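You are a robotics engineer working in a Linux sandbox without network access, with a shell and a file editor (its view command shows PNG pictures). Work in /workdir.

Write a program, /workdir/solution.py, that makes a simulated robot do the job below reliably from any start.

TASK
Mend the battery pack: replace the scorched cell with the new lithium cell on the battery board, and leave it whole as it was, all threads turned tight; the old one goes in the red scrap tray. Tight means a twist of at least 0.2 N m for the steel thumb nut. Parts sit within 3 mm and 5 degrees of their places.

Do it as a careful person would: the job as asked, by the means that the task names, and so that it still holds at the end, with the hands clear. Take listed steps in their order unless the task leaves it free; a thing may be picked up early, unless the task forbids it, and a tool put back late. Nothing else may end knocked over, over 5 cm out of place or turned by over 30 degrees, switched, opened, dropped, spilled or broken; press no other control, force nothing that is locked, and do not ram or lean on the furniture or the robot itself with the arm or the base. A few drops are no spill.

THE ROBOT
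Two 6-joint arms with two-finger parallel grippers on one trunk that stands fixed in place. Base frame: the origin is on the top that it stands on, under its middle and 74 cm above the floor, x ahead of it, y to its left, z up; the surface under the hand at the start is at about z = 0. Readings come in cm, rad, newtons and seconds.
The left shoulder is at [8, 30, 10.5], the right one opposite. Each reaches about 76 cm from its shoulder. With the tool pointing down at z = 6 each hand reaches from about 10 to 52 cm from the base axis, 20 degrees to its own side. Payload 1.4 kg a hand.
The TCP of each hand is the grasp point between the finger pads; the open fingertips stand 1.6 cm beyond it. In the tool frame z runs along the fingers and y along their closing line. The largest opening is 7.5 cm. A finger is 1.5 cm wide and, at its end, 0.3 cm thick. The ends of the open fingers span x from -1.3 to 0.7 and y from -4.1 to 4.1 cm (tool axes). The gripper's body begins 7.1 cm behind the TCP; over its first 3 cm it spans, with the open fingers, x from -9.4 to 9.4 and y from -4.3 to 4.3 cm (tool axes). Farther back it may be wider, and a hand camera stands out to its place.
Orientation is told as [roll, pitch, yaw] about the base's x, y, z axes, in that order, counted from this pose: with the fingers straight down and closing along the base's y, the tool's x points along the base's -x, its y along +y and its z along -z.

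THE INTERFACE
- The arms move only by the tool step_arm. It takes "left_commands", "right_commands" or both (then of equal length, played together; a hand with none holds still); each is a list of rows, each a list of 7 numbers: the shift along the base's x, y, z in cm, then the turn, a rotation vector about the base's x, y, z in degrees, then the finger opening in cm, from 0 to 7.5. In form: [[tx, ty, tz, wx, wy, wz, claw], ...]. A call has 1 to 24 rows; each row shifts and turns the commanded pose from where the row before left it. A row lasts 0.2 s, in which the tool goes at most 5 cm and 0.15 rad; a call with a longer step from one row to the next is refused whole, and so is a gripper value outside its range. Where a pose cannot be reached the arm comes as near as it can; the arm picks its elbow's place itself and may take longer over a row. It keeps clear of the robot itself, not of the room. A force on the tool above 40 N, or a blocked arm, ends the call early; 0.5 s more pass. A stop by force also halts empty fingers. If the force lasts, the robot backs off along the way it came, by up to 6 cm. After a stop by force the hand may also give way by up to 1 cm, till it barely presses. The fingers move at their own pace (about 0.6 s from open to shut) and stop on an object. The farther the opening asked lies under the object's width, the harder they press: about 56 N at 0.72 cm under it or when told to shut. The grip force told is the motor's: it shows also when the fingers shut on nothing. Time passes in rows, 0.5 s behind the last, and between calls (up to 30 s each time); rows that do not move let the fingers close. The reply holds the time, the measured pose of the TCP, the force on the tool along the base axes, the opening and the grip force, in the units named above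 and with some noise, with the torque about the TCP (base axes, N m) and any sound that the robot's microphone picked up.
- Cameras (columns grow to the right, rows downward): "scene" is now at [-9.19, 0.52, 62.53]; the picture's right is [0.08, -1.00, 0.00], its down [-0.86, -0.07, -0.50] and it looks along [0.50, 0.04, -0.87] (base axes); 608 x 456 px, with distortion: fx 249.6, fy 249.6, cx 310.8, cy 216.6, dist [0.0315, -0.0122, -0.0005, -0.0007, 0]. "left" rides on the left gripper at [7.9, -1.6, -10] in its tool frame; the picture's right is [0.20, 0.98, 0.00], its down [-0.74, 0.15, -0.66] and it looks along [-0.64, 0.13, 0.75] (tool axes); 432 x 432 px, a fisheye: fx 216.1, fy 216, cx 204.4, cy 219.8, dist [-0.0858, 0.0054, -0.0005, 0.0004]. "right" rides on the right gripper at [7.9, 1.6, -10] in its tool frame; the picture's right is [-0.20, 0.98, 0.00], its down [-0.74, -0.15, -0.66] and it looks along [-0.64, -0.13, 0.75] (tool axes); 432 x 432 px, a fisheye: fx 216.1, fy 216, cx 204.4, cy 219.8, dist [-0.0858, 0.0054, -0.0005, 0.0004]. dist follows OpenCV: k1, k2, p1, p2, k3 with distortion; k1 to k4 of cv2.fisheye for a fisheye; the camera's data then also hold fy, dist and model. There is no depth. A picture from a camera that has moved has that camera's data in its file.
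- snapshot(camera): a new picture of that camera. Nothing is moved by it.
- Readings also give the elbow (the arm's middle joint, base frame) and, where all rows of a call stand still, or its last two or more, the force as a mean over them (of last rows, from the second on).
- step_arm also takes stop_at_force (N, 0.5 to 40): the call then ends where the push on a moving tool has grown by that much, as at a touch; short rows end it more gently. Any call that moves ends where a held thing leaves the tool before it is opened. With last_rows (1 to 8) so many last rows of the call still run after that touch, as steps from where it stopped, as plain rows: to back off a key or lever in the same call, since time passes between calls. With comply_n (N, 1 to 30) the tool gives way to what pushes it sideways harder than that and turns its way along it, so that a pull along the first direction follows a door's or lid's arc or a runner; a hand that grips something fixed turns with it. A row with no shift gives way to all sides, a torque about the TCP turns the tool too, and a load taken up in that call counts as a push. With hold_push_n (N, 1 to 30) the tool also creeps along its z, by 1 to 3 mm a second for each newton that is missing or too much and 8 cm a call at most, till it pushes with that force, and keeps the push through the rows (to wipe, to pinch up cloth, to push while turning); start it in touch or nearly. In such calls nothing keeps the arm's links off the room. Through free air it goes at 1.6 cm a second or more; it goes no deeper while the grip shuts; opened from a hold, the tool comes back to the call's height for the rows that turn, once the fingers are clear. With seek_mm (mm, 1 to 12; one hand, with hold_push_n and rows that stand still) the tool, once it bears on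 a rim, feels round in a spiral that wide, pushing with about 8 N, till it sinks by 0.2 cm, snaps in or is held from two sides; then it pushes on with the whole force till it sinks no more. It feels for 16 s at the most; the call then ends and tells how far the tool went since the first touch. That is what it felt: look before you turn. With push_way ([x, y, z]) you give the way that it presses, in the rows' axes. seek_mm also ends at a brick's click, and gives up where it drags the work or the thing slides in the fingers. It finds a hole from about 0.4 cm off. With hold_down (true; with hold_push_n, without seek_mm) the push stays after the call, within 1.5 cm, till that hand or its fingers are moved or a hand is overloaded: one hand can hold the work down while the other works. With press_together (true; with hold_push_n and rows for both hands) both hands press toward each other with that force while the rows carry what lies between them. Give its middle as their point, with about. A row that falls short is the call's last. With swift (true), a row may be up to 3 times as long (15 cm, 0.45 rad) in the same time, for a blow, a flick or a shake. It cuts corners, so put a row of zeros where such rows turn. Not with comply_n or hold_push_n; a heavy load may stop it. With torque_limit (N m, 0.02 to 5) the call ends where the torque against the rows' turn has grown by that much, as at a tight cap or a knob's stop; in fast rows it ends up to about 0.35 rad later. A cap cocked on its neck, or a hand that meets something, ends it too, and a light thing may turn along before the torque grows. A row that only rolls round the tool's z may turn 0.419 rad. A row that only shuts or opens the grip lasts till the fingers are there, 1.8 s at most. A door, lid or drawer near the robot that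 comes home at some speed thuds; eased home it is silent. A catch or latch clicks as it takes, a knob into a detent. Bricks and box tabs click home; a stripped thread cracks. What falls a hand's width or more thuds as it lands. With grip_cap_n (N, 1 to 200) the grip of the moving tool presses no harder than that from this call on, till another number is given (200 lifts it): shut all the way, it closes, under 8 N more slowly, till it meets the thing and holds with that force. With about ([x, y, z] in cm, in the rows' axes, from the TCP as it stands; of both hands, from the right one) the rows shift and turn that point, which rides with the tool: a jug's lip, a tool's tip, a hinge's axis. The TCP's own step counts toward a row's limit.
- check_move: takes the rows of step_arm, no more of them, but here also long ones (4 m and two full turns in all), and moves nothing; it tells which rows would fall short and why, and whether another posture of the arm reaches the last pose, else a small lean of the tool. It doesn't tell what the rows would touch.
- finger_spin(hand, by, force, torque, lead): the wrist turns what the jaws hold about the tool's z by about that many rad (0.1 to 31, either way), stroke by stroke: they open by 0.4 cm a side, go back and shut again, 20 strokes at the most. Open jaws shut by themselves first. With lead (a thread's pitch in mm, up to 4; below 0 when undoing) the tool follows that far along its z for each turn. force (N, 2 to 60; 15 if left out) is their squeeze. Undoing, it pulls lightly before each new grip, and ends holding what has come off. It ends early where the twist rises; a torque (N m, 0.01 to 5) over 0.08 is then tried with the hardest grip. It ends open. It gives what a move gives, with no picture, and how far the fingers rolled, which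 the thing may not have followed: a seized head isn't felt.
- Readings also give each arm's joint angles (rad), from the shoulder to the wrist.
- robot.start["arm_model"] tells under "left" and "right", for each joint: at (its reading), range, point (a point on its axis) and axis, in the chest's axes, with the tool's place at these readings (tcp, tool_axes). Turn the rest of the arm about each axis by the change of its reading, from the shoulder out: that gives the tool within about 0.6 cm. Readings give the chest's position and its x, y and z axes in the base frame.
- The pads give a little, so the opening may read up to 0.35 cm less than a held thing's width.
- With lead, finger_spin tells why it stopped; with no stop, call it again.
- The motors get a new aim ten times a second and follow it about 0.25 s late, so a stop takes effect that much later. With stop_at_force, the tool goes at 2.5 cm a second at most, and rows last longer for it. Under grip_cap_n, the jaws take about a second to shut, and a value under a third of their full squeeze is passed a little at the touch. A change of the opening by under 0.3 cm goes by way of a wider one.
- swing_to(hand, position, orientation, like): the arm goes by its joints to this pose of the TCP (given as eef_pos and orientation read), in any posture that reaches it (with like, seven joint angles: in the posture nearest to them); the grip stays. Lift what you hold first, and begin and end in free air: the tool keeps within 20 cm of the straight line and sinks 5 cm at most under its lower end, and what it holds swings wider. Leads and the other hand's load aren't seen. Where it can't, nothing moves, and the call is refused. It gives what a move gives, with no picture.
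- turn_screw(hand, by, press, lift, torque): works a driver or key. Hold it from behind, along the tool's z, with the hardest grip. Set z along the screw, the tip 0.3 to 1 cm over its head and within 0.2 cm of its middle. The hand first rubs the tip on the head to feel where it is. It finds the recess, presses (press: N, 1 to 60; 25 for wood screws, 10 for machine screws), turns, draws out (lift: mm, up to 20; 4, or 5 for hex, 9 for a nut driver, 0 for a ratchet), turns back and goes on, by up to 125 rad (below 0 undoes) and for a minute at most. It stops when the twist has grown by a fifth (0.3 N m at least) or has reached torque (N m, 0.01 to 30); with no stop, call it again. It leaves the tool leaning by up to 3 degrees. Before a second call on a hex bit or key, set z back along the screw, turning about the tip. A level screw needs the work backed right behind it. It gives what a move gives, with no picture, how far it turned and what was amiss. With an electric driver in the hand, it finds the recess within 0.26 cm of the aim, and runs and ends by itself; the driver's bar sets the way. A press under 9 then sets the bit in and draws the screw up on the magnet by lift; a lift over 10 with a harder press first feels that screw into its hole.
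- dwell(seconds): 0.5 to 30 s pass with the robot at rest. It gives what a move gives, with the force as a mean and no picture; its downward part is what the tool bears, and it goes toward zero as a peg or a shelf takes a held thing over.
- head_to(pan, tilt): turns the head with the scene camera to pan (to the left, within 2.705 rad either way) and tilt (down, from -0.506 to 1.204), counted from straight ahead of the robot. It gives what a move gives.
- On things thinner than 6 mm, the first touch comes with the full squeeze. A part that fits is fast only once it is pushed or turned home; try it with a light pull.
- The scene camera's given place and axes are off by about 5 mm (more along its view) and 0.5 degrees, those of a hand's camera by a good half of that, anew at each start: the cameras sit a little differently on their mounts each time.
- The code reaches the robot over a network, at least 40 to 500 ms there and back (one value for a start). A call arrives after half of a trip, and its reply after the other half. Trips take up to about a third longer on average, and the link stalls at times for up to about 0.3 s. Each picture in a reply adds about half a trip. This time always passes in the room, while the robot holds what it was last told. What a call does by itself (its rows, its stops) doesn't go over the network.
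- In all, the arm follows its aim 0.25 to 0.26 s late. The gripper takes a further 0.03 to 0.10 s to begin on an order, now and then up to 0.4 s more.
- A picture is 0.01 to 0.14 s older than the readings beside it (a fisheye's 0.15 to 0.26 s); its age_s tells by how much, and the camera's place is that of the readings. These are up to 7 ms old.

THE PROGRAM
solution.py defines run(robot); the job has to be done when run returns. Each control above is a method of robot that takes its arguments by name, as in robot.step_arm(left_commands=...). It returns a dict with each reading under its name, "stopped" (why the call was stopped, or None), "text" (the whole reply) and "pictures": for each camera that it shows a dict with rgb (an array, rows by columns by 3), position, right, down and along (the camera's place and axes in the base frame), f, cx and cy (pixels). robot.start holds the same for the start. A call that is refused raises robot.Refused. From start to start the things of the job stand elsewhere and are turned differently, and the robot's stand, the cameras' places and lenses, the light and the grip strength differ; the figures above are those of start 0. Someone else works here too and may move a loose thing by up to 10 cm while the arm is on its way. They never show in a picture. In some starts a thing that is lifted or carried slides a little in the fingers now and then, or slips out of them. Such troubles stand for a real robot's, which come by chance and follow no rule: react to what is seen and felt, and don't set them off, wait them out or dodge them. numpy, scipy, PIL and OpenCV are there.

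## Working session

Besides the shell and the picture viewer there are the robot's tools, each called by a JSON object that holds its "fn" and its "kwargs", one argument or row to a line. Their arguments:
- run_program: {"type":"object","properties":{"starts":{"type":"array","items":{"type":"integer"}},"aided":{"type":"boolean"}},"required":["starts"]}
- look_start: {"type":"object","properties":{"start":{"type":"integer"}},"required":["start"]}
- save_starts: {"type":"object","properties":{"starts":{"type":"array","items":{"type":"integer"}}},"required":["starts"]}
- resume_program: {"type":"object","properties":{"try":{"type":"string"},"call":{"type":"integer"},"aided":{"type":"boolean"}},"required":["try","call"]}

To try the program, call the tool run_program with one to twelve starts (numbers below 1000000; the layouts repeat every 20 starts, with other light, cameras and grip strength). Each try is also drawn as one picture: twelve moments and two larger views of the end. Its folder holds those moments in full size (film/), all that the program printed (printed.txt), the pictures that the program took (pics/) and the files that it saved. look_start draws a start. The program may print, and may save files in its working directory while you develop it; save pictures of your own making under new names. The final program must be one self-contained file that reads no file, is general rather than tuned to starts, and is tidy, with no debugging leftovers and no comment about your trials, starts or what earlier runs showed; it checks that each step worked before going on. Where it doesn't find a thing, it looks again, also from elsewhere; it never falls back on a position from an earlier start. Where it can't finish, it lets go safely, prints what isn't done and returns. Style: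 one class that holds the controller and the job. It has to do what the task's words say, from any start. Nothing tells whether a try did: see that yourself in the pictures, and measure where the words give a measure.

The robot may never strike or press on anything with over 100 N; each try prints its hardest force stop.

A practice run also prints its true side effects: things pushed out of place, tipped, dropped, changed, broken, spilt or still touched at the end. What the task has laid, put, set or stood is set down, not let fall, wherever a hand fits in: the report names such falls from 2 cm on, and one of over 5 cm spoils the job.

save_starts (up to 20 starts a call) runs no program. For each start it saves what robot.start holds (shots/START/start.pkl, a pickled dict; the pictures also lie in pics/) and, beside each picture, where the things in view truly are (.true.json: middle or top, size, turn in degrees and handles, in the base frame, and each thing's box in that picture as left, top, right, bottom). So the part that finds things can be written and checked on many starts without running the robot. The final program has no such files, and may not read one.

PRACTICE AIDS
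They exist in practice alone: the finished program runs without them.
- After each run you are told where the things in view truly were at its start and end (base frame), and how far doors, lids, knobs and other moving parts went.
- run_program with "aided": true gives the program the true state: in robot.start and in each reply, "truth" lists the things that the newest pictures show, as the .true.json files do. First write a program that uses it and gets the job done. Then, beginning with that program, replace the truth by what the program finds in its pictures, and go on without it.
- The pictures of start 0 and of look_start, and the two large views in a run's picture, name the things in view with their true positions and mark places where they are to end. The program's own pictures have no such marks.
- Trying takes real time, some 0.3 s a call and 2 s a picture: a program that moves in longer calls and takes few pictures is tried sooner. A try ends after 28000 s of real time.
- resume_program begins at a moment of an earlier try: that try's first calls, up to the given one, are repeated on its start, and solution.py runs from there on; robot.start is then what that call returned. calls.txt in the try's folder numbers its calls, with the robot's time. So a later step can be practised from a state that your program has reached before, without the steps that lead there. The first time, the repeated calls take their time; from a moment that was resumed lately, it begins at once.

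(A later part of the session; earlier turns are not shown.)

```bash
cd /workdir; sed -n 790,1180p dev/sol.py
```

```text
            hand.sag = np.clip(hand.sag + .45 * miss, -.08, .08)
            hand.play = np.clip(hand.play + .12 * way * miss, .5 * PLAY, 1.8 * PLAY)
        return done

    def path(self, hand, goal, pace, start):
        """Joint angles along the straight line to the goal, pace cm apart."""
        end = self.solve(hand, goal)
        a, b = self.model(hand, start)[0], self.model(hand, end)[0]
        step = gap(b, a)
        n = int(max(norm(step[:3]) / pace, norm(step[3:]) / .12, abs(end - start).max() / .15)) + 1
        path = []
        for s in np.arange(1, n) / n:
            q = start + s * (end - start)
            path.append(self.solve(hand, pose(self.model(hand, q)[0], a[:3, 3] + s * step[:3]), q))
        return path + [end]

    def move(self, hand, *goals, pace=3., claw=None, still=2, push=None):
        """Moves along straight lines through the goals."""
        path = []
        for goal in goals:
            path += self.path(hand, goal, pace, path[-1] if path else hand.q)
        off = gap(goals[-1], self.model(hand, path[-1])[0])
        if norm(off[:3]) > 1. or norm(off[3:]) > .6:
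            raise RuntimeError(f'a pose is out of reach for the {hand.name} arm')
        if not self.follow(hand, path, claw, still, push):
            raise RuntimeError(f'the {hand.name} arm was stopped on its way')

    def press(self, hand, force):
        """Bears down or, below zero, pulls upward. Tells how far the hand rose."""
        before = self.where(hand)
        self.follow(hand, [hand.q], still=3, push=force)
        return self.where(hand)[2, 3] - before[2, 3]

    def trim(self, hand, point, goal, within=.045, tries=8, yaw=None):
        """Brings a point of the tool to the goal with shoulder and wrist alone; returns what is left."""
        lead = np.zeros(6)
        for n in range(tries + 1):
            T, J = self.model(hand, hand.q)
            arm = T[:3, :3] @ point
            J = np.vstack([J[:3] + np.cross(J[3:].T, arm).T, J[5]])
            off = np.r_[goal - T[:3, 3] - arm, 0 if yaw is None else wrapped(yaw - yaw_of(T))]
            used = np.array([True, True, abs(off[2]) > 3 * within, yaw is not None])
            want, joints = np.zeros(6), np.array([3, 4, 1, 5])[used]
            want[joints] = np.linalg.solve(J[used][:, joints], off[used])
            want *= abs(want) * LEVER > within
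            if n == tries or not want.any() or norm(hand.force) > 8:
                return off
            way, before = np.sign(want), hand.q
            lead = want + way * np.maximum(.8 * hand.play, way * lead)
            self.play(hand, [before + hand.sag + lead] * 2)
            lead -= hand.q - before

    # ---------------------------------------------------------------- finding things

    def columns(self, points, *but):
        """For each solid, taken as a column on the mat, how far the points lie beside it, and its top."""
        for frame, box in self.solids(*but):
            heights = apply(frame, lattice(*zip(*box)))[:, 2]
            local = apply(inv(frame), points * [1, 1, 0] + [0, 0, heights.mean()])
            level = abs(frame[2, :3]) < .7
            yield norm(np.maximum(0, np.maximum(box[0] - local, local - box[1])) * level, axis=-1), heights.max()

    def room(self, points, *but):
        """For each point the distance to the nearest thing."""
        return np.min([np.hypot(beside, np.maximum(0, points[..., 2] - top))
                       for beside, top in self.columns(points, *but)], 0)

    def floor(self, places, thing):
        """The height on which a thing would rest at each place; nan where another thing is in its way."""
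        away = [thing, *[hand.load for hand in self.hands], *[self.old] * (thing is self.tray)]
        on_mat = ((places > MAT[0]) & (places < MAT[1]))[:, :2].all(1)
        floor = np.max([MAT_TOP * on_mat] + [top * (beside < .3) for beside, top in self.columns(places, *away)], 0)
        for other in self.nuts:
            if thing.kind is NUT and other.T is not None and all(other is not one for one in away):
                floor[norm((places - other.T[:3, 3])[:, :2], axis=1) < 1.8] = np.nan
        return floor

    def rests(self, thing):
        """The ways in which a thing can rest on a level floor."""
        return [np.eye(4)] * thing.kind.round + [spin(yaw) @ tilted(tilt) for tilt, yaws in thing.kind.rests
                                                 for yaw in yaws]

    def leanings(self, thing):
        """The ways in which a long thing can rest with one end on something higher."""
        long = 2 if thing.kind is CELL else 1
        return [pose(turn(slope * np.cross(T[:3, long], [0, 0, 1]))) @ T for T in self.rests(thing)
                if abs(T[2, long]) < .1 and (thing.kind.round or abs(T[2, 2]) > .9) for slope in thing.kind.slopes]

    def likeness(self, view, thing, poses, strict=False):
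        """How much the picture looks like the thing at each of these like poses; if strict, hidden parts are left out."""
        score, eye, rest = np.ones(len(poses)), inv(view.T)[:3, 3], poses[0]
        if thing.kind is CELL:
            poses = faced(poses, eye)
        for marks, colour in marks_of(thing, rest, eye):
            hopeful = score > .15
            points = spread_over(poses[hopeful], marks)
            pixels = project(view.pic, apply(view.T, points))
            seen = sample(view.free, pixels) * (not strict or self.in_sight(points, eye, thing))
            enough = len(marks) * (.33 if thing.kind is BAR else .7)
            score[hopeful] *= (sample(view.maps[colour], pixels) * seen).sum(1) / seen.sum(1).clip(enough)
        hopeful = score > .15
        if thing.kind is NUT and lies(NUT, rest):
            around = poses[hopeful, None, :3, 3] + arc(2., .3, ANY, 12)[:, :3]
            score[hopeful] *= .9 * sample(view.maps[BLUE], project(view.pic, apply(view.T, around))).mean(1) ** 2
        elif thing.kind is NUT:
            score[hopeful] *= self.disc_likeness(view, poses[hopeful])
        return score * (score > .15)

    def agreement(self, views, thing, poses):
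        return np.prod([self.likeness(view, thing, poses, True) for view in views], 0) ** (1 / len(views))

    def disc_likeness(self, view, poses):
        """How clearly a level nut stands out all round, and shows its dark hole, at each of these poses."""
        def tones(points):
            return sample(view.rgb, project(view.pic, points @ np.swapaxes(T[:, :3, :3], 1, 2) + T[:, None, :3, 3]))

        T, up, angles = view.T @ poses, np.array([0, 0, 1.]), ALL_YAWS[::2, None]
        sight = unit(inv(T)[:, None, :3, 3])
        side = unit(np.cross(sight, [0, .01, 1]))
        ways = np.cos(angles) * side + np.sin(angles) * np.cross(sight, side)
        rim, face = NUT.half[0] * unit(ways * [1, 1, 0]), NUT.half[2] * up * np.sign(sight)
        inside = tones(.65 * rim + up * (NUT.waist + DISC / 2 * np.clip(2 * sight, -1, 1)))
        around = tones(rim + .45 * ways + up * (NUT.waist + DISC / 2 * np.sign(ways)))
        ring, hole = (tones(face + arc(radius, 0, ANY, 6)[:, :3]).mean(1) for radius in (.6, .1))
        uneven = 6 + norm(inside - inside.mean(1, keepdims=True), axis=2).mean(1)
        step, pit = np.sort(norm(around - inside, axis=2)).T[1:7], (ring - hole).sum(1).clip(0)
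        return (step / (step + uneven)).mean(0) * (.5 + .7 * pit / (pit + uneven))

    def fit_thing(self, views, thing, T, spread, reaches, colour=None):
        """Fits a thing's pose, starting from T; the spread counts along the board's axes."""
        def outline(eye):
            return self.thing_outline(thing, T, eye, colour)

        fit = self.align(views, [outline] * len(views), lambda x: [view.T @ nudge(x, T[:3, 3]) @ T for view in views],
                         spread, reaches)
        fit.T = inv(views[0].T) @ fit.T
        return fit

    def clearness(self, view, thing, T):
        """Counts the edges that a thing at T has in the picture, less those that it should have and has not."""
        def step(way, side):
            return norm(sum(sample(view.rgb, at + .7 * way + s * side) - sample(view.rgb, at - .7 * way + s * side)
                            for s in (-1, 0, 1)), axis=1) / 3

        rows = carried(view.T @ T, self.thing_outline(thing, T, inv(view.T @ T)[:3, 3]))
        at = project(view.pic, rows[:, :3])
        along = unit(project(view.pic, rows[:, :3] + .02 * rows[:, 3:6]) - at)
        across = along[:, ::-1] * [1, -1]
        edge, grain = step(across, along), step(along, across / 2)
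        return (edge / (edge + grain + 4) - .38) @ (sample(view.free, at) > .9)

    def places(self, thing, near=None, within=0., but=()):
        """Points on the floor where a loose thing may be: on and around the mat, or within some cm of a point."""
        places = lattice(*[np.arange(low - 8, high + 8, thing.kind.step) for low, high in np.array(MAT).T[:2]], [0])
        if within:
            places = places[norm(places[:, :2] - near[:2], axis=1) < within]
        for p in but:
            places = places[norm(places[:, :2] - p[:2], axis=1) > 2]
        places[:, 2] = self.floor(places, thing)
        return places[places[:, 2] <= (MAT_TOP if thing.kind is TRAY else CLEAR)]

    def guesses(self, views, thing, places, rests, alike=.8):
        """The likeliest poses of a loose thing, each with its likeness; near ones with axes this alike count as one."""
        poses, scores, guesses = [], [], []
        for rest in rests if len(places) else ():
            some = np.tile(rest, (len(places), 1, 1))
            some[:, :3, 3] = places + [0, 0, height(thing.kind, rest)]
            rough = sum(self.likeness(view, thing, some) for view in views)
            some = some[np.argsort(-rough)[:min(150, np.count_nonzero(rough))]]
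            if len(some):
                poses += list(some)
                scores += list(self.agreement(views, thing, some))
        poses, scores = np.array(poses), np.array(scores)
        while len(guesses) < 10 and (scores > .25).any():
            T = poses[scores.argmax()]
            guesses.append((scores.max(), T))
            scores[(norm(poses[:, :3, 3] - T[:3, 3], axis=1) < 2) & (poses[:, :3, 2] @ T[:3, 2] > alike)] = 0
        return guesses

    def match(self, view, thing, T):
        """The best fit of a resting thing near T."""
        size = view.pic['f'] / norm(apply(view.T, T[:3, 3]))
        fits = [self.fit_thing([view], thing, T, [.5, .5, 0, 0, 0, .15], [*np.ceil(size * np.array(reaches)), 1.5])
                for reaches in ((.6, .3), (.25, .25))]
        for fit in fits:
            fit.merit = .25 + self.clearness(view, thing, fit.T) / 25 if thing.kind is NUT else fit.share
        return max(fits, key=lambda fit: fit.merit * (fit.good >= 15))

    def tilted_guesses(self, views, thing, T):
        """Guesses from fits near T to several views at once, in which height and tilt are free."""
        colour, tilts = (DARK, (0, np.pi)) if thing.kind is BAR else (thing.colour, (0,))
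        T = self.fit_thing(views, thing, T, [1, 1, 1, .3, .3, .15], (14, 11, 8, 5), colour).T
        poses = [self.fit_thing(views, thing, T @ tilted(tilt), [.5] * 3 + [.15] * 3, (5, 4, 3, 2)).T for tilt in tilts]
        return [(self.agreement(views, thing, T[None])[0] - .1, T) for T in poses]

    def find(self, views, thing, guesses, least):
        """The best of the guessed poses of a thing whose edges fit the views with this merit at the least, or None."""
        best, most = None, 2 * least
        for score, T in guesses:
            fits = [self.match(view, thing, T) for view in views]
            fit, merit = max(fits, key=lambda fit: fit.merit), score + np.mean([fit.merit for fit in fits])
            if fit.good >= 15 and fit.merit > least and merit > most:
                best, most = fit.T, merit
        if best is None or thing.kind.round:
            return best
        return best @ spin(np.pi * (best[:3, 1] @ (self.pack if thing.T is None else thing.T)[:3, 1] < 0))

    def spot(self, view, thing, least=.575, but=()):
        """The pose of a loose thing anywhere in one view, or None."""
        guesses = self.guesses([view], thing, self.places(thing, but=but), self.rests(thing),
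                               -2 if thing.kind is NUT else .8)
        return self.find([view], thing, guesses, least)

    def scene_view(self):
        pic = self.robot.snapshot(camera='scene')['pictures']['scene']
        view = self.make_view(pic, inv(camera_pose(pic)) @ self.board)
        view.T = self.locate(view, view.T, [1, 1, 1, .015, .015, .02], (5, 3, 2, 1.5), (0, 0, 0)).T
        return view

    def find_pack(self):
        """Looks whether the pack has been moved, and where to."""
        self.make_way(None)
        view, steps = self.scene_view(), np.arange(-12, 12.1, .75)
        packs = np.array([shift(x, y) @ self.pack @ spin(yaw) for x, y, yaw in lattice(steps, steps, steps[::2] / 15)])
        best = packs[self.blue_score(view, view.T @ packs, box_outline(PLATE, None, -BLUE, .8)).argmax()]
        fits = [self.align([view], [self.pack_outline], lambda x: [view.T @ T @ nudge(x)], [.5, .5, 0, 0, 0, .05],
                           (3, 2, 1.5)) for T in (self.pack, best)]
        if fits[1].good > 1.3 * fits[0].good or fits[0].share > .5:
            self.pack = inv(view.T) @ max(fits, key=lambda fit: fit.good).T
        for hand in self.hands:
            self.carry(hand)

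    def close_views(self, points):
        """Views of some points from the free hands, each from another side; those that show most come first."""
        p, yaws = points.mean(0), ALL_YAWS
        for share, lean, hand in product((.85, .5), (.35, .1, .55), self.by_distance(p)):
            while hand.load is None:
                poses = [self.raised(hand, tool_pose(p + [0, 0, 7], yaw, lean)) for yaw in yaws]
                poses = [T for T in poses if self.in_sight(points, (T @ inv(hand.mount))[:3, 3]).mean() > share]
                tool = self.choose(hand, poses, 7.5)
                if tool is None:
                    break
                self.travel(hand, tool, claw=7.5)
                yield self.look(hand)
                yaws = yaws[np.cos(yaws - yaw_of(tool)) < .4]

    def glances(self):
        """Views of the board: from the head, then from the hands around the pack and all over the mat."""
        self.make_way(None)
        yield self.scene_view()
        for x, y in ((-4, -4), (4, -4), (4, 5), (-4, 5), (-6, 20), (8, 20), (-6, -20), (8, -20), (3, 33), (3, -33)):
            yield from islice(self.close_views(np.array([[x, y, 3.]])), 1)

    def hints(self, thing):
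        """Poses at which a loose thing may be: its last one, then what looks a little like it anywhere."""
        last, thing.T, tried = thing.T, None, []
        if last is not None:
            yield last
        if thing.kind is CELL and self.old is not None and self.old.seat is None:
            yield self.pack @ thing.place
        for view in self.glances():
            for _ in range(3):
                T = self.spot(view, thing, .35, tried)
                if T is None:
                    break
                tried.append(T[:3, 3])
                yield T

    def examine(self, thing, hint):
        """Looks from close by whether a loose thing is near a pose; returns how it rests there, or None."""
        p, middle = hint[:3, 3], apply(hint, np.linspace(-.8, .8, 7)[:, None] * thing.kind.half * (thing.kind.half > 3))
        views = list(islice(self.close_views(middle), 1 if thing.kind is TRAY else 2))
        if not views:
            return hint if thing.kind is TRAY else None
        guesses = [(.4, hint), *self.guesses(views, thing, self.places(thing, p, 2.5), self.rests(thing))]
        if thing.kind.slopes:
            places = self.places(thing, p, 4.)
            places = np.vstack([places, places[places[:, 2] > MAT_TOP] * [1, 1, 0] + [0, 0, MAT_TOP]])
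            for _, T in guesses[:5] + self.guesses(views, thing, places, self.leanings(thing), .97)[:5]:
                guesses += [guess for guess in self.tilted_guesses(views, thing, T) if guess[0] > .15]
        return self.find(views, thing, guesses, .55)

    def seek(self, thing):
        """Finds a loose thing. The thread may have caught a nut that has dropped onto its stud."""
        for hint in self.hints(thing):
            thing.T = self.examine(thing, hint)
            if thing.T is not None:
                if thing.kind is NUT and norm(gap(thing.T, self.pack @ thing.place)[[0, 1, 3, 4]]) < .6:
                    self.set_turns(thing, THREAD_TURNS)
                return
        raise RuntimeError(f'the {thing.name} is not to be seen')

    def still_there(self, view, thing):
        """Measures a loose thing's pose anew; returns False if it should be in sight and is not."""
        T = view.T @ thing.T
        pixels = project(view.pic, apply(T, self.thing_outline(thing, thing.T, inv(T)[:3, 3])[:, :3]))
        rests = [pose(thing.T)] if thing.kind.round else self.rests(thing)
        guesses = [(.5, thing.T), *self.guesses([view], thing, self.places(thing, thing.T[:3, 3], 1.5), rests)]
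        T = self.find([view], thing, guesses, .45)
        if T is None:
            return (sample(view.free, pixels) > .9).sum() < 25
        thing.T = T
        return True

    def sits(self, view, thing):
        """Whether the picture shows a seated thing's edges where they belong."""
        return self.fit_thing([view], thing, thing.T, [.08] * 3 + [.01] * 3, (3, 2, 1.5), ANY).share > .55

    def shows(self, view, cell, heights, colour):
        """How much of a colour the near side of a cell shows at these heights; nan where it is hidden."""
        eye = inv(view.T)[:3, 3]
        points = apply(faced(cell.T, eye), lattice([CELL.half[0]], [0], heights))
        pixels = project(view.pic, apply(view.T, points))
        seen = self.in_sight(points, eye, cell) & (sample(view.free, pixels) > .9)
        return sample(view.maps[colour], pixels)[seen].mean() if seen.sum() > 1 else np.nan

    def find_scorched(self):
        """Finds the one cell in the pack whose wrapper has lost its green."""
        for view in self.glances():
            green = np.array([self.shows(view, cell, np.linspace(-1.5, 1.5, 7), GREEN) for cell in self.cells])
            if (green < .25).sum() == 1 and (green > .5).sum() == len(green) - 1:
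                self.old = self.cells[green.argmin()]
                self.old.name, self.old.colour, self.new.place = 'scorched cell', ANY, self.old.place
                return
        raise RuntimeError('no single cell looks scorched')

    def check_hold(self, hand, view):
        """Measures where the load lies in the fingers, in case it has slid; returns whether that worked."""
        def grip(x, drop):
            return shift(*-(drop + x[6]) * view.tool[2, :3]) @ nudge(x, TIP - [0, 0, .5]) @ hand.grip

        thing, T = hand.load, view.tool @ hand.grip
        girth = .03 * thing.kind.round    # a round thing looks a little thinner than it is
        drops = np.arange(0, thing.kind.depth, .7)
        trials = [(0, [.02, .03, .02, .005, .003, .005, .03], (2, 1.5)),
                  *[(drop, [.08, .05, .08, .015, .08, .015, .5], (9, 6, 4, 2, 1.5)) for drop in drops]]
        same, *others = (
            self.align([view], [lambda eye: self.thing_outline(thing, T, eye)],
                       lambda x: [hand.mount @ grip(x, drop) @ np.diag([1 + x[7], 1 + x[7], 1, 1])],
                       [*spread, girth], reaches)
            for drop, spread, reaches in trials)
        drop, slid = max(zip(drops, others), key=lambda pair: pair[1].share)
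        if slid.share > max(.55, same.share + (.23 if thing.kind is NUT else .15)) and slid.good > 15:
            hand.grip = grip(slid.x, drop)
            self.carry(hand)
        return max(same.share, slid.share) > .45

    # ---------------------------------------------------------------- moving things

    def bulk(self, hand):
        """Points on the gripper and its load, in the tool frame."""
        if hand.load is None:
            return hull(hand.claw)
        return np.vstack([hull(hand.width), apply(hand.grip, corners(hand.load.kind, 2.))])

    def raised(self, hand, T):
        """The tool's pose T, lifted till gripper and load clear everything."""
        return shift(z=max(0, CLEAR - apply(T, self.bulk(hand))[:, 2].min())) @ T

    def route(self, hand, goal):
        """Poses from over the hand's place to over the goal. A load stays low, so that it cannot fall far."""
        start = self.where(hand)
        if hand.load is None:
            return [self.raised(hand, start), self.raised(hand, goal)]
        poses = np.array([start] + [self.model(hand, q)[0] for q in self.path(hand, goal, 2.5, hand.q)])
        points, places = spread_over(poses, self.bulk(hand)), poses[:, :3, 3]
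        ground = np.max([top * (beside < 2.5) for beside, top in self.columns(points, hand.load)], 0)
        rises = (ground.clip(MAT_TOP + 1.2) + 1.8 - points[..., 2]).max(1)
        rises[[0, -1]] = rises[[0, -1]].clip(0)
        heights = (places[:, 2] + rises - 1.5 * norm(places[:, None, :2] - places[:, :2], axis=2)).max(1)
        return [pose(T, [*T[:2, 3], z]) for T, z in zip(poses, heights)]

    def travel(self, hand, goal, claw=None):
        """Goes to the goal at a height that clears everything, with the other hand out of the way."""
        self.make_way(hand)
        hand.away = True
        above, *onward = self.route(hand, goal)
        if above[2, 3] > self.where(hand)[2, 3] + .3:
            self.move(hand, above, pace=1.5, still=0)
        self.move(hand, *onward, goal, claw=claw)

    def rise(self, hand):
        self.move(hand, self.route(hand, self.where(hand))[0], pace=1.5)

    def make_way(self, hand):
        for other in self.hands:
            if other is not hand:
                self.go_home(other)

    def go_home(self, hand):
        if hand.away:
```

```bash
cd /workdir; sed -n 1180,1480p dev/sol.py
```

```text
        if hand.away:
            home = self.raised(hand, self.model(hand, hand.zero)[0])
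            self.move(hand, *self.route(hand, home))
            hand.away = False

    def by_distance(self, *points):
        return sorted(self.hands, key=lambda hand: max(norm(self.offset(hand, p)) for p in points))

    def choose(self, hand, poses, width, *but, room=0.):
        """Of these poses of the tool, the one in reach that leaves most room around the gripper."""
        points, options = hull(width), []
        tools = spread_over(np.reshape(poses, (-1, 4, 4)), points)
        for T, free, heights in zip(poses, self.room(tools, *but), tools[..., 2] - MAT_TOP):
            if free.min() >= room and np.minimum(free, heights)[points[:, 2] < -1].min() > .5:
                roll = yaw_of(T) - self.bearing(hand, T[:3, 3])
                options.append((-min(2.5, free.min()) - .4 * np.cos(roll), T))
        for _, T in sorted(options, key=lambda option: option[0]):
            if self.reaches(hand, T) and self.reaches(hand, shift(z=3) @ T):
                self.make_way(hand)
                if self.passes(hand, T):
                    return T
        return None

    def placings(self, kind, grip, T, yaws):
        """The poses of the tool that bring a thing with this grip to T; for a round thing one at each yaw."""
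        tool = T @ inv(grip)
        return [nudge([0, 0, 0, 0, 0, yaw - yaw_of(tool)], T[:3, 3]) @ tool for yaw in yaws] if kind.round else [tool]

    def grasp_at(self, kind, T, yaw, lean):
        """The tool's pose for gripping a thing at T."""
        if toppled(kind, T):
            tool = tool_pose(apply(T, [0, 0, kind.waist]), yaw, lean) @ shift(*-PAD)
        else:
            tool = tool_pose(T[:3, 3] + [0, 0, kind.half[2] - kind.depth], yaw, lean) @ shift(*-TIP)
        lowest = apply(tool, [TIP - [.8, 0, 0], TIP + [.8, 0, 0]])[:, 2].min() - T[2, 3] + height(kind, T)
        least = .5 if T[2, 3] > BAR_TOP else .15    # the fingertips must not catch the bar beneath a nut
        return shift(z=max(0, least - lowest) * kind.round) @ tool

    def yaws(self, thing):
        """The yaws of the tool at which a thing can be gripped."""
        if lies(thing.kind, thing.T):
            return np.arctan2(thing.T[1, 2], thing.T[0, 2]) + np.array([0, np.pi])
        if thing.kind.round and thing.seat is None:
            return ALL_YAWS
        return yaw_of(thing.T if thing.seat is None else self.pack) + ACROSS

    def askew(self, thing, tool):
        """By how much the tool is turned against the nearest yaw at which it grips a thing squarely."""
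        return min(wrapped(yaw_of(tool) - self.yaws(thing)), key=abs)

    def pick(self, hand, thing, grasp):
        """Grips a thing from above and lifts it."""
        kind, width, askew = thing.kind, 2 * thing.kind.half[0], self.askew(thing, grasp)
        over = shift(z=kind.depth + 1.3)
        self.travel(hand, self.raised(hand, over @ grasp), claw=width + 2.4)
        for near in (False, True):
            if near:
                self.move(hand, over @ grasp)
            view = self.look(hand)
            if thing.seat is not None and not (view.shows_pack and self.sits(view, thing)):
                seat, thing.seat = thing.seat, None
                view = self.look(hand)
                if not view.shows_pack:
                    thing.seat = seat
                    raise RuntimeError('the pack is not where it was')
            if thing.seat is None and not self.still_there(view, thing):
                thing.T = None
                raise RuntimeError(f'the {thing.name} is not where it was')
            grasp = self.grasp_at(kind, thing.T, yaw_of(grasp) + askew - self.askew(thing, grasp), lean_of(grasp))
        self.move(hand, grasp, pace=.7, still=3)
        self.trim(hand, TIP, apply(grasp, TIP), .07, 4)
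        if not (self.shut(hand, width, 40) and self.lift(hand, thing)):
            self.rest(hand, width + 2.4)
            if thing.seat is None:
                thing.T = None
            raise RuntimeError(f'the {thing.name} could not be lifted')

    def shut(self, hand, width, force):
        self.rest(hand, 0., 2, grip_cap_n=force)
        return abs(hand.width - width) < .35

    def lift(self, hand, thing):
        """Notes how the thing lies in the fingers and raises it straight up."""
        view = self.look(hand, touching=True)
        if thing.seat is None:
            T = squared(thing.kind, thing.T, view.tool)
            fit = self.fit_thing([view], thing, T, [.3, .3, 0, 0, 0, .05], (6, 3, 2, 1.5))
            thing.T = fit.T if fit.share > .5 else T
        if thing.kind.round and not lies(thing.kind, thing.T):
            thing.T = thing.T @ spin(yaw_of(inv(thing.T) @ view.tool))
        start, seat, on_pack = self.where(hand), thing.seat, thing.seat is not None or thing.T[2, 3] > POST_TOP
        hand.load, thing.seat = thing, None
        hand.grip = hand.first_grip = inv(view.tool) @ thing.T
        self.move(hand, shift(z=2.) @ start, pace=.4, push=0)
        if on_pack and not (self.where(hand)[2, 3] > start[2, 3] + 1.2 and self.look(hand, True).shows_pack):
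            self.move(hand, start, pace=.4, push=0)
            hand.load, thing.seat = None, seat
            return False
        self.rise(hand)
        self.check_hold(hand, self.look(hand))
        return True

    def free_spot(self, hand, taker):
        """A pose of the hand's load on a free part of the mat, where the taker reaches it well; upright if it can be."""
        thing, kind = hand.load, hand.load.kind
        places = lattice(np.arange(MAT[0][0] + 3, MAT[1][0] - 2, 1.5), np.arange(MAT[0][1] + 3, MAT[1][1] - 2, 1.5), [0])
        stretch = np.max([abs(norm(self.offset(arm, places), axis=1) - 28) - 5 for arm in (hand, taker)], 0).clip(0)
        for angle in kind.tilts if kind.round else np.linspace(0, np.pi, 5):
            options = []
            for way in {angle, -angle}:
                rest = tilted(way) if kind.round else spin(way) @ tilted(np.pi * (hand.grip[2, 2] > 0))
                rest = shift(z=MAT_TOP + height(kind, rest)) @ rest
                points = places[:, None] + apply(rest, corners(kind, 2.))
                inside = ((points > np.add(MAT[0], 2)) & (points < np.add(MAT[1], -2)))[..., :2].all((1, 2))
                room = self.room(points, thing).min(1)
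                cost = .4 * stretch + .1 * norm(places, axis=1) - np.minimum(room, 4.5)
                options += [(cost[i], shift(*places[i]) @ rest) for i in np.flatnonzero(inside & (room > 2))]
            for _, T in sorted(options, key=lambda option: option[0])[:120]:
                tool = self.choose(hand, self.placings(kind, hand.grip, T, ALL_YAWS), 5., thing, room=1.5)
                if tool is not None:
                    return tool @ hand.grip
        raise RuntimeError(f'there is no free place for the {thing.name}')

    def set_down(self, hand, T):
        """Sets the load down at pose T, lets go and rises."""
        self.travel(hand, shift(z=2) @ T @ inv(hand.grip))
        self.check_hold(hand, self.look(hand))
        self.move(hand, shift(z=-.35) @ T @ inv(hand.grip), pace=.5, still=3, push=0)
        self.let_go(hand, T)

    def let_go(self, hand, T):
        thing, hand.load = hand.load, None
        self.rest(hand, 2 * thing.kind.half[0] + 2)
        thing.T = T
        self.move(hand, shift(z=3.5) @ self.where(hand), pace=1.)

    def park(self, hand, taker=None):
        thing = hand.load
        self.set_down(hand, self.free_spot(hand, taker or hand))
        if toppled(thing.kind, thing.T) or not self.still_there(self.look(hand), thing):
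            self.seek(thing)

    def empty_hands(self):
        for hand in self.hands:
            if hand.load is not None:
                self.park(hand)

    def tip_over(self, thing):
        """Pushes a nut or bar that stands on its edge over with the shut fingers; right way up, if there is room."""
        top, axis = thing.T[:3, 3] + [0, 0, .55], unit(thing.T[:3, 2] * [1, 1, 0])
        for way, lean, hand in product((-axis, axis), (.2, .5, -.1), self.by_distance(top)):
            push = shift(*3 * way)
            starts = [tool_pose(top - 2.4 * way, yaw, lean) @ shift(*-TIP) for yaw in ALL_YAWS]
            starts = [T for T in starts if self.room(apply(push @ T, hull(0.)), thing).min() > .5]
            start = self.choose(hand, starts, 0., room=.3)
            if start is not None and self.reaches(hand, push @ start):
                self.travel(hand, shift(z=2) @ start, claw=.3)
                self.look(hand)
                self.move(hand, start, pace=.7)
                self.move(hand, push @ start, pace=.4)
                return self.seek(thing)
        raise RuntimeError(f'the {thing.name} stands on its edge, out of reach')

    def hand_over(self, giver):
        """Turns the held bar over by passing it to the other hand, which faces the first; returns that hand."""
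        bar, taker, back = giver.load, self.hands[giver is self.hands[0]], shift(z=-7)
        self.travel(giver, tool_pose(apply(inv(self.board), MEETING), -giver.side * np.pi / 2, np.pi / 2))
        self.carry(giver)
        tips = apply(bar.T, [0, -4.5 * np.sign(bar.T[2, 1]), -.9])
        grasp = tool_pose(tips, -taker.side * np.pi / 2, np.pi / 2) @ shift(*-TIP)
        taker.away = True
        self.move(taker, *self.route(taker, grasp @ back), claw=7.5)
        self.move(taker, grasp, pace=1., still=3)
        if self.shut(taker, 2 * BAR.half[0], 40):
            giver.load, taker.load, taker.grip = None, bar, inv(self.where(taker)) @ bar.T
        empty = giver if giver.load is None else taker
        self.rest(empty, 7.5)
        self.move(empty, self.where(empty) @ back, pace=1.5)
        return taker if empty is giver else giver

    def plan(self, hand, thing, T, yaws):
        """A grasp of the thing with which the hand can bring it to T at one of the yaws (or just lift it), or None."""
        kind, claw, around = thing.kind, 2 * thing.kind.half[0] + 2.4, self.yaws(thing)
        if T is not None and abs(T[2, 2] - thing.T[2, 2]) > .01:
            return None
        leans = kind.leans + SPARE_LEANS * (T is None)
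        groups = [[(yaw, lean) for yaw in around] for lean in leans]
        if T is None and lies(kind, thing.T):
            groups[:0] = [[one] for one in zip(around, RIGHTING_LEANS)]
            groups += [[(yaw + askew, lean) for yaw in around for askew in (-.4, .4)] for lean in leans]
        elif T is None and toppled(kind, thing.T):
            groups[:0] = [[(yaw, lean) for yaw in around] for lean in RIGHTING_LEANS]
        for group in groups if kind.round else [[one] for group in groups for one in group]:
            grasp = self.choose(hand, [self.grasp_at(kind, thing.T, *one) for one in group], claw, thing)
            if grasp is not None and (T is None or self.choose(
                    hand, self.placings(kind, inv(grasp) @ thing.T, T, yaws), claw, thing) is not None):
                return grasp
        return None

    def fetch(self, thing, T=None, yaws=ALL_YAWS, takers=None):
        """Picks a thing up with a hand that can bring it to T, if need be by way of the mat; returns that hand."""
        self.empty_hands()
        for _ in range(8):
            if thing.T is None:
                self.seek(thing)
            if thing.kind is not CELL and abs(thing.T[2, 2]) < .5:
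                self.tip_over(thing)
                continue
            ends = [P[:3, 3] for P in (thing.T, T) if P is not None]
            options = [(hand, T) for hand in takers or self.by_distance(*ends)]
            for hand, goal in options + [(hand, None) for hand in self.by_distance(ends[0])]:
                grasp = self.plan(hand, thing, goal, yaws)
                if grasp is not None:
                    break
            else:
                break
            self.pick(hand, thing, grasp)
            if goal is T:
                return hand
            if thing.kind is BAR and thing.T[2, 2] < 0:
                hand = self.hand_over(hand)
            self.park(hand, (takers or self.by_distance(ends[-1]))[0])
        raise RuntimeError(f'the {thing.name} is out of reach')

    # ---------------------------------------------------------------- fitting things into the pack

    def line_up(self, hand, seat, yaw, fine=True):
        """Brings the load to a pose over the pack, going by what the hand's camera sees of both."""
        kind = hand.load.kind
        foot = [0, 0, -kind.half[2]]
        for _ in range(6):
            view = self.look(hand)
            self.check_hold(hand, view)
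            slid = gap(hand.grip, hand.first_grip)
            if norm(slid[:3]) > .6 * kind.depth or norm(slid[3:]) > kind.skew:
                raise RuntimeError(f'the {hand.load.name} has slid in the fingers')
            T = self.pack @ seat
            tool = self.placings(kind, hand.grip, T, [yaw])[0]
            off, tilt = apply(T, foot) - apply(hand.load.T, foot), norm(gap(tool, self.where(hand))[3:5])
            if not view.shows_pack:
                self.move(hand, shift(z=1.) @ self.where(hand), pace=.5)
            elif norm(off[:2]) < .5 and -.6 < off[2] < .25 and tilt < .035:
                if fine:
                    self.trim(hand, apply(hand.grip, foot), apply(T, foot), yaw=None if kind.round else yaw_of(tool))
                return
            else:
                if off[2] > -.8:
                    self.move(hand, shift(z=1.) @ tool, pace=.5)
                self.move(hand, tool, pace=.6, still=3)
        raise RuntimeError(f'the {hand.load.name} cannot be lined up with its place')

    def above_place(self, hand):
        """How far the load is above its place."""
        self.carry(hand)
        return hand.load.T[2, 3] - hand.load.place[2, 3]

    def check_seat(self, hand, thing):
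        """Looks whether a thing that was let go sits in its place."""
        thing.seat = thing.place
        for _ in range(3):
            if self.sits(self.look(hand), thing):
                return
            self.move(hand, shift(z=2.5) @ self.where(hand), pace=1.)
        thing.seat = thing.T = None
        raise RuntimeError(f'the {thing.name} does not sit in its place')

    def insert(self, thing, depth):
        """Fetches a thing and lowers it into its place, which it enters depth cm higher up."""
        hand = self.fetch(thing, self.pack @ thing.place, ACROSS)
        kind = thing.kind
        tool = self.choose(hand, self.placings(kind, hand.grip, self.pack @ thing.place, ACROSS), 4., thing)
        if tool is None:
            raise RuntimeError(f'the place of the {thing.name} is out of reach')
        self.travel(hand, self.raised(hand, tool))
        if kind is CELL:
            self.line_up(hand, shift(z=POST_TOP - SLOT_FLOOR + .8) @ thing.place, yaw_of(tool), fine=False)
        for x, y in AROUND:
            self.line_up(hand, shift(.12 * x, .12 * y, depth + .4) @ thing.place, yaw_of(tool))
            start = self.where(hand)
            self.move(hand, shift(z=-1.1) @ start, pace=.2, still=3, push=0)
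            if self.above_place(hand) < depth - .3:
                self.move(hand, shift(z=-.3 - self.above_place(hand)) @ self.where(hand), pace=.25, push=0)
                self.press(hand, 6)
                if self.above_place(hand) < .25:
                    self.let_go(hand, self.pack @ thing.place)
                    return self.check_seat(hand, thing)
            self.move(hand, shift(z=1.) @ start, pace=.4, still=0)
        raise RuntimeError(f'the {thing.name} does not go into its place')

    # ---------------------------------------------------------------- the nuts

    def spin_pose(self, p, yaw, pivot=TIP):
        return tool_pose(p, yaw, SPIN_LEAN) @ shift(*-pivot)

    def tips_on(self, nut):
        return apply(self.pack @ nut.place, [0, 0, max(-.2, THREAD_PITCH * min(nut.turns, THREAD_TURNS) - .55)])

    def spin_range(self, hand, nut):
        """The yaws between which the wrist can turn the fingers about a nut."""
        p, ends = self.tips_on(nut), []
        for way in (-1, 1):
```

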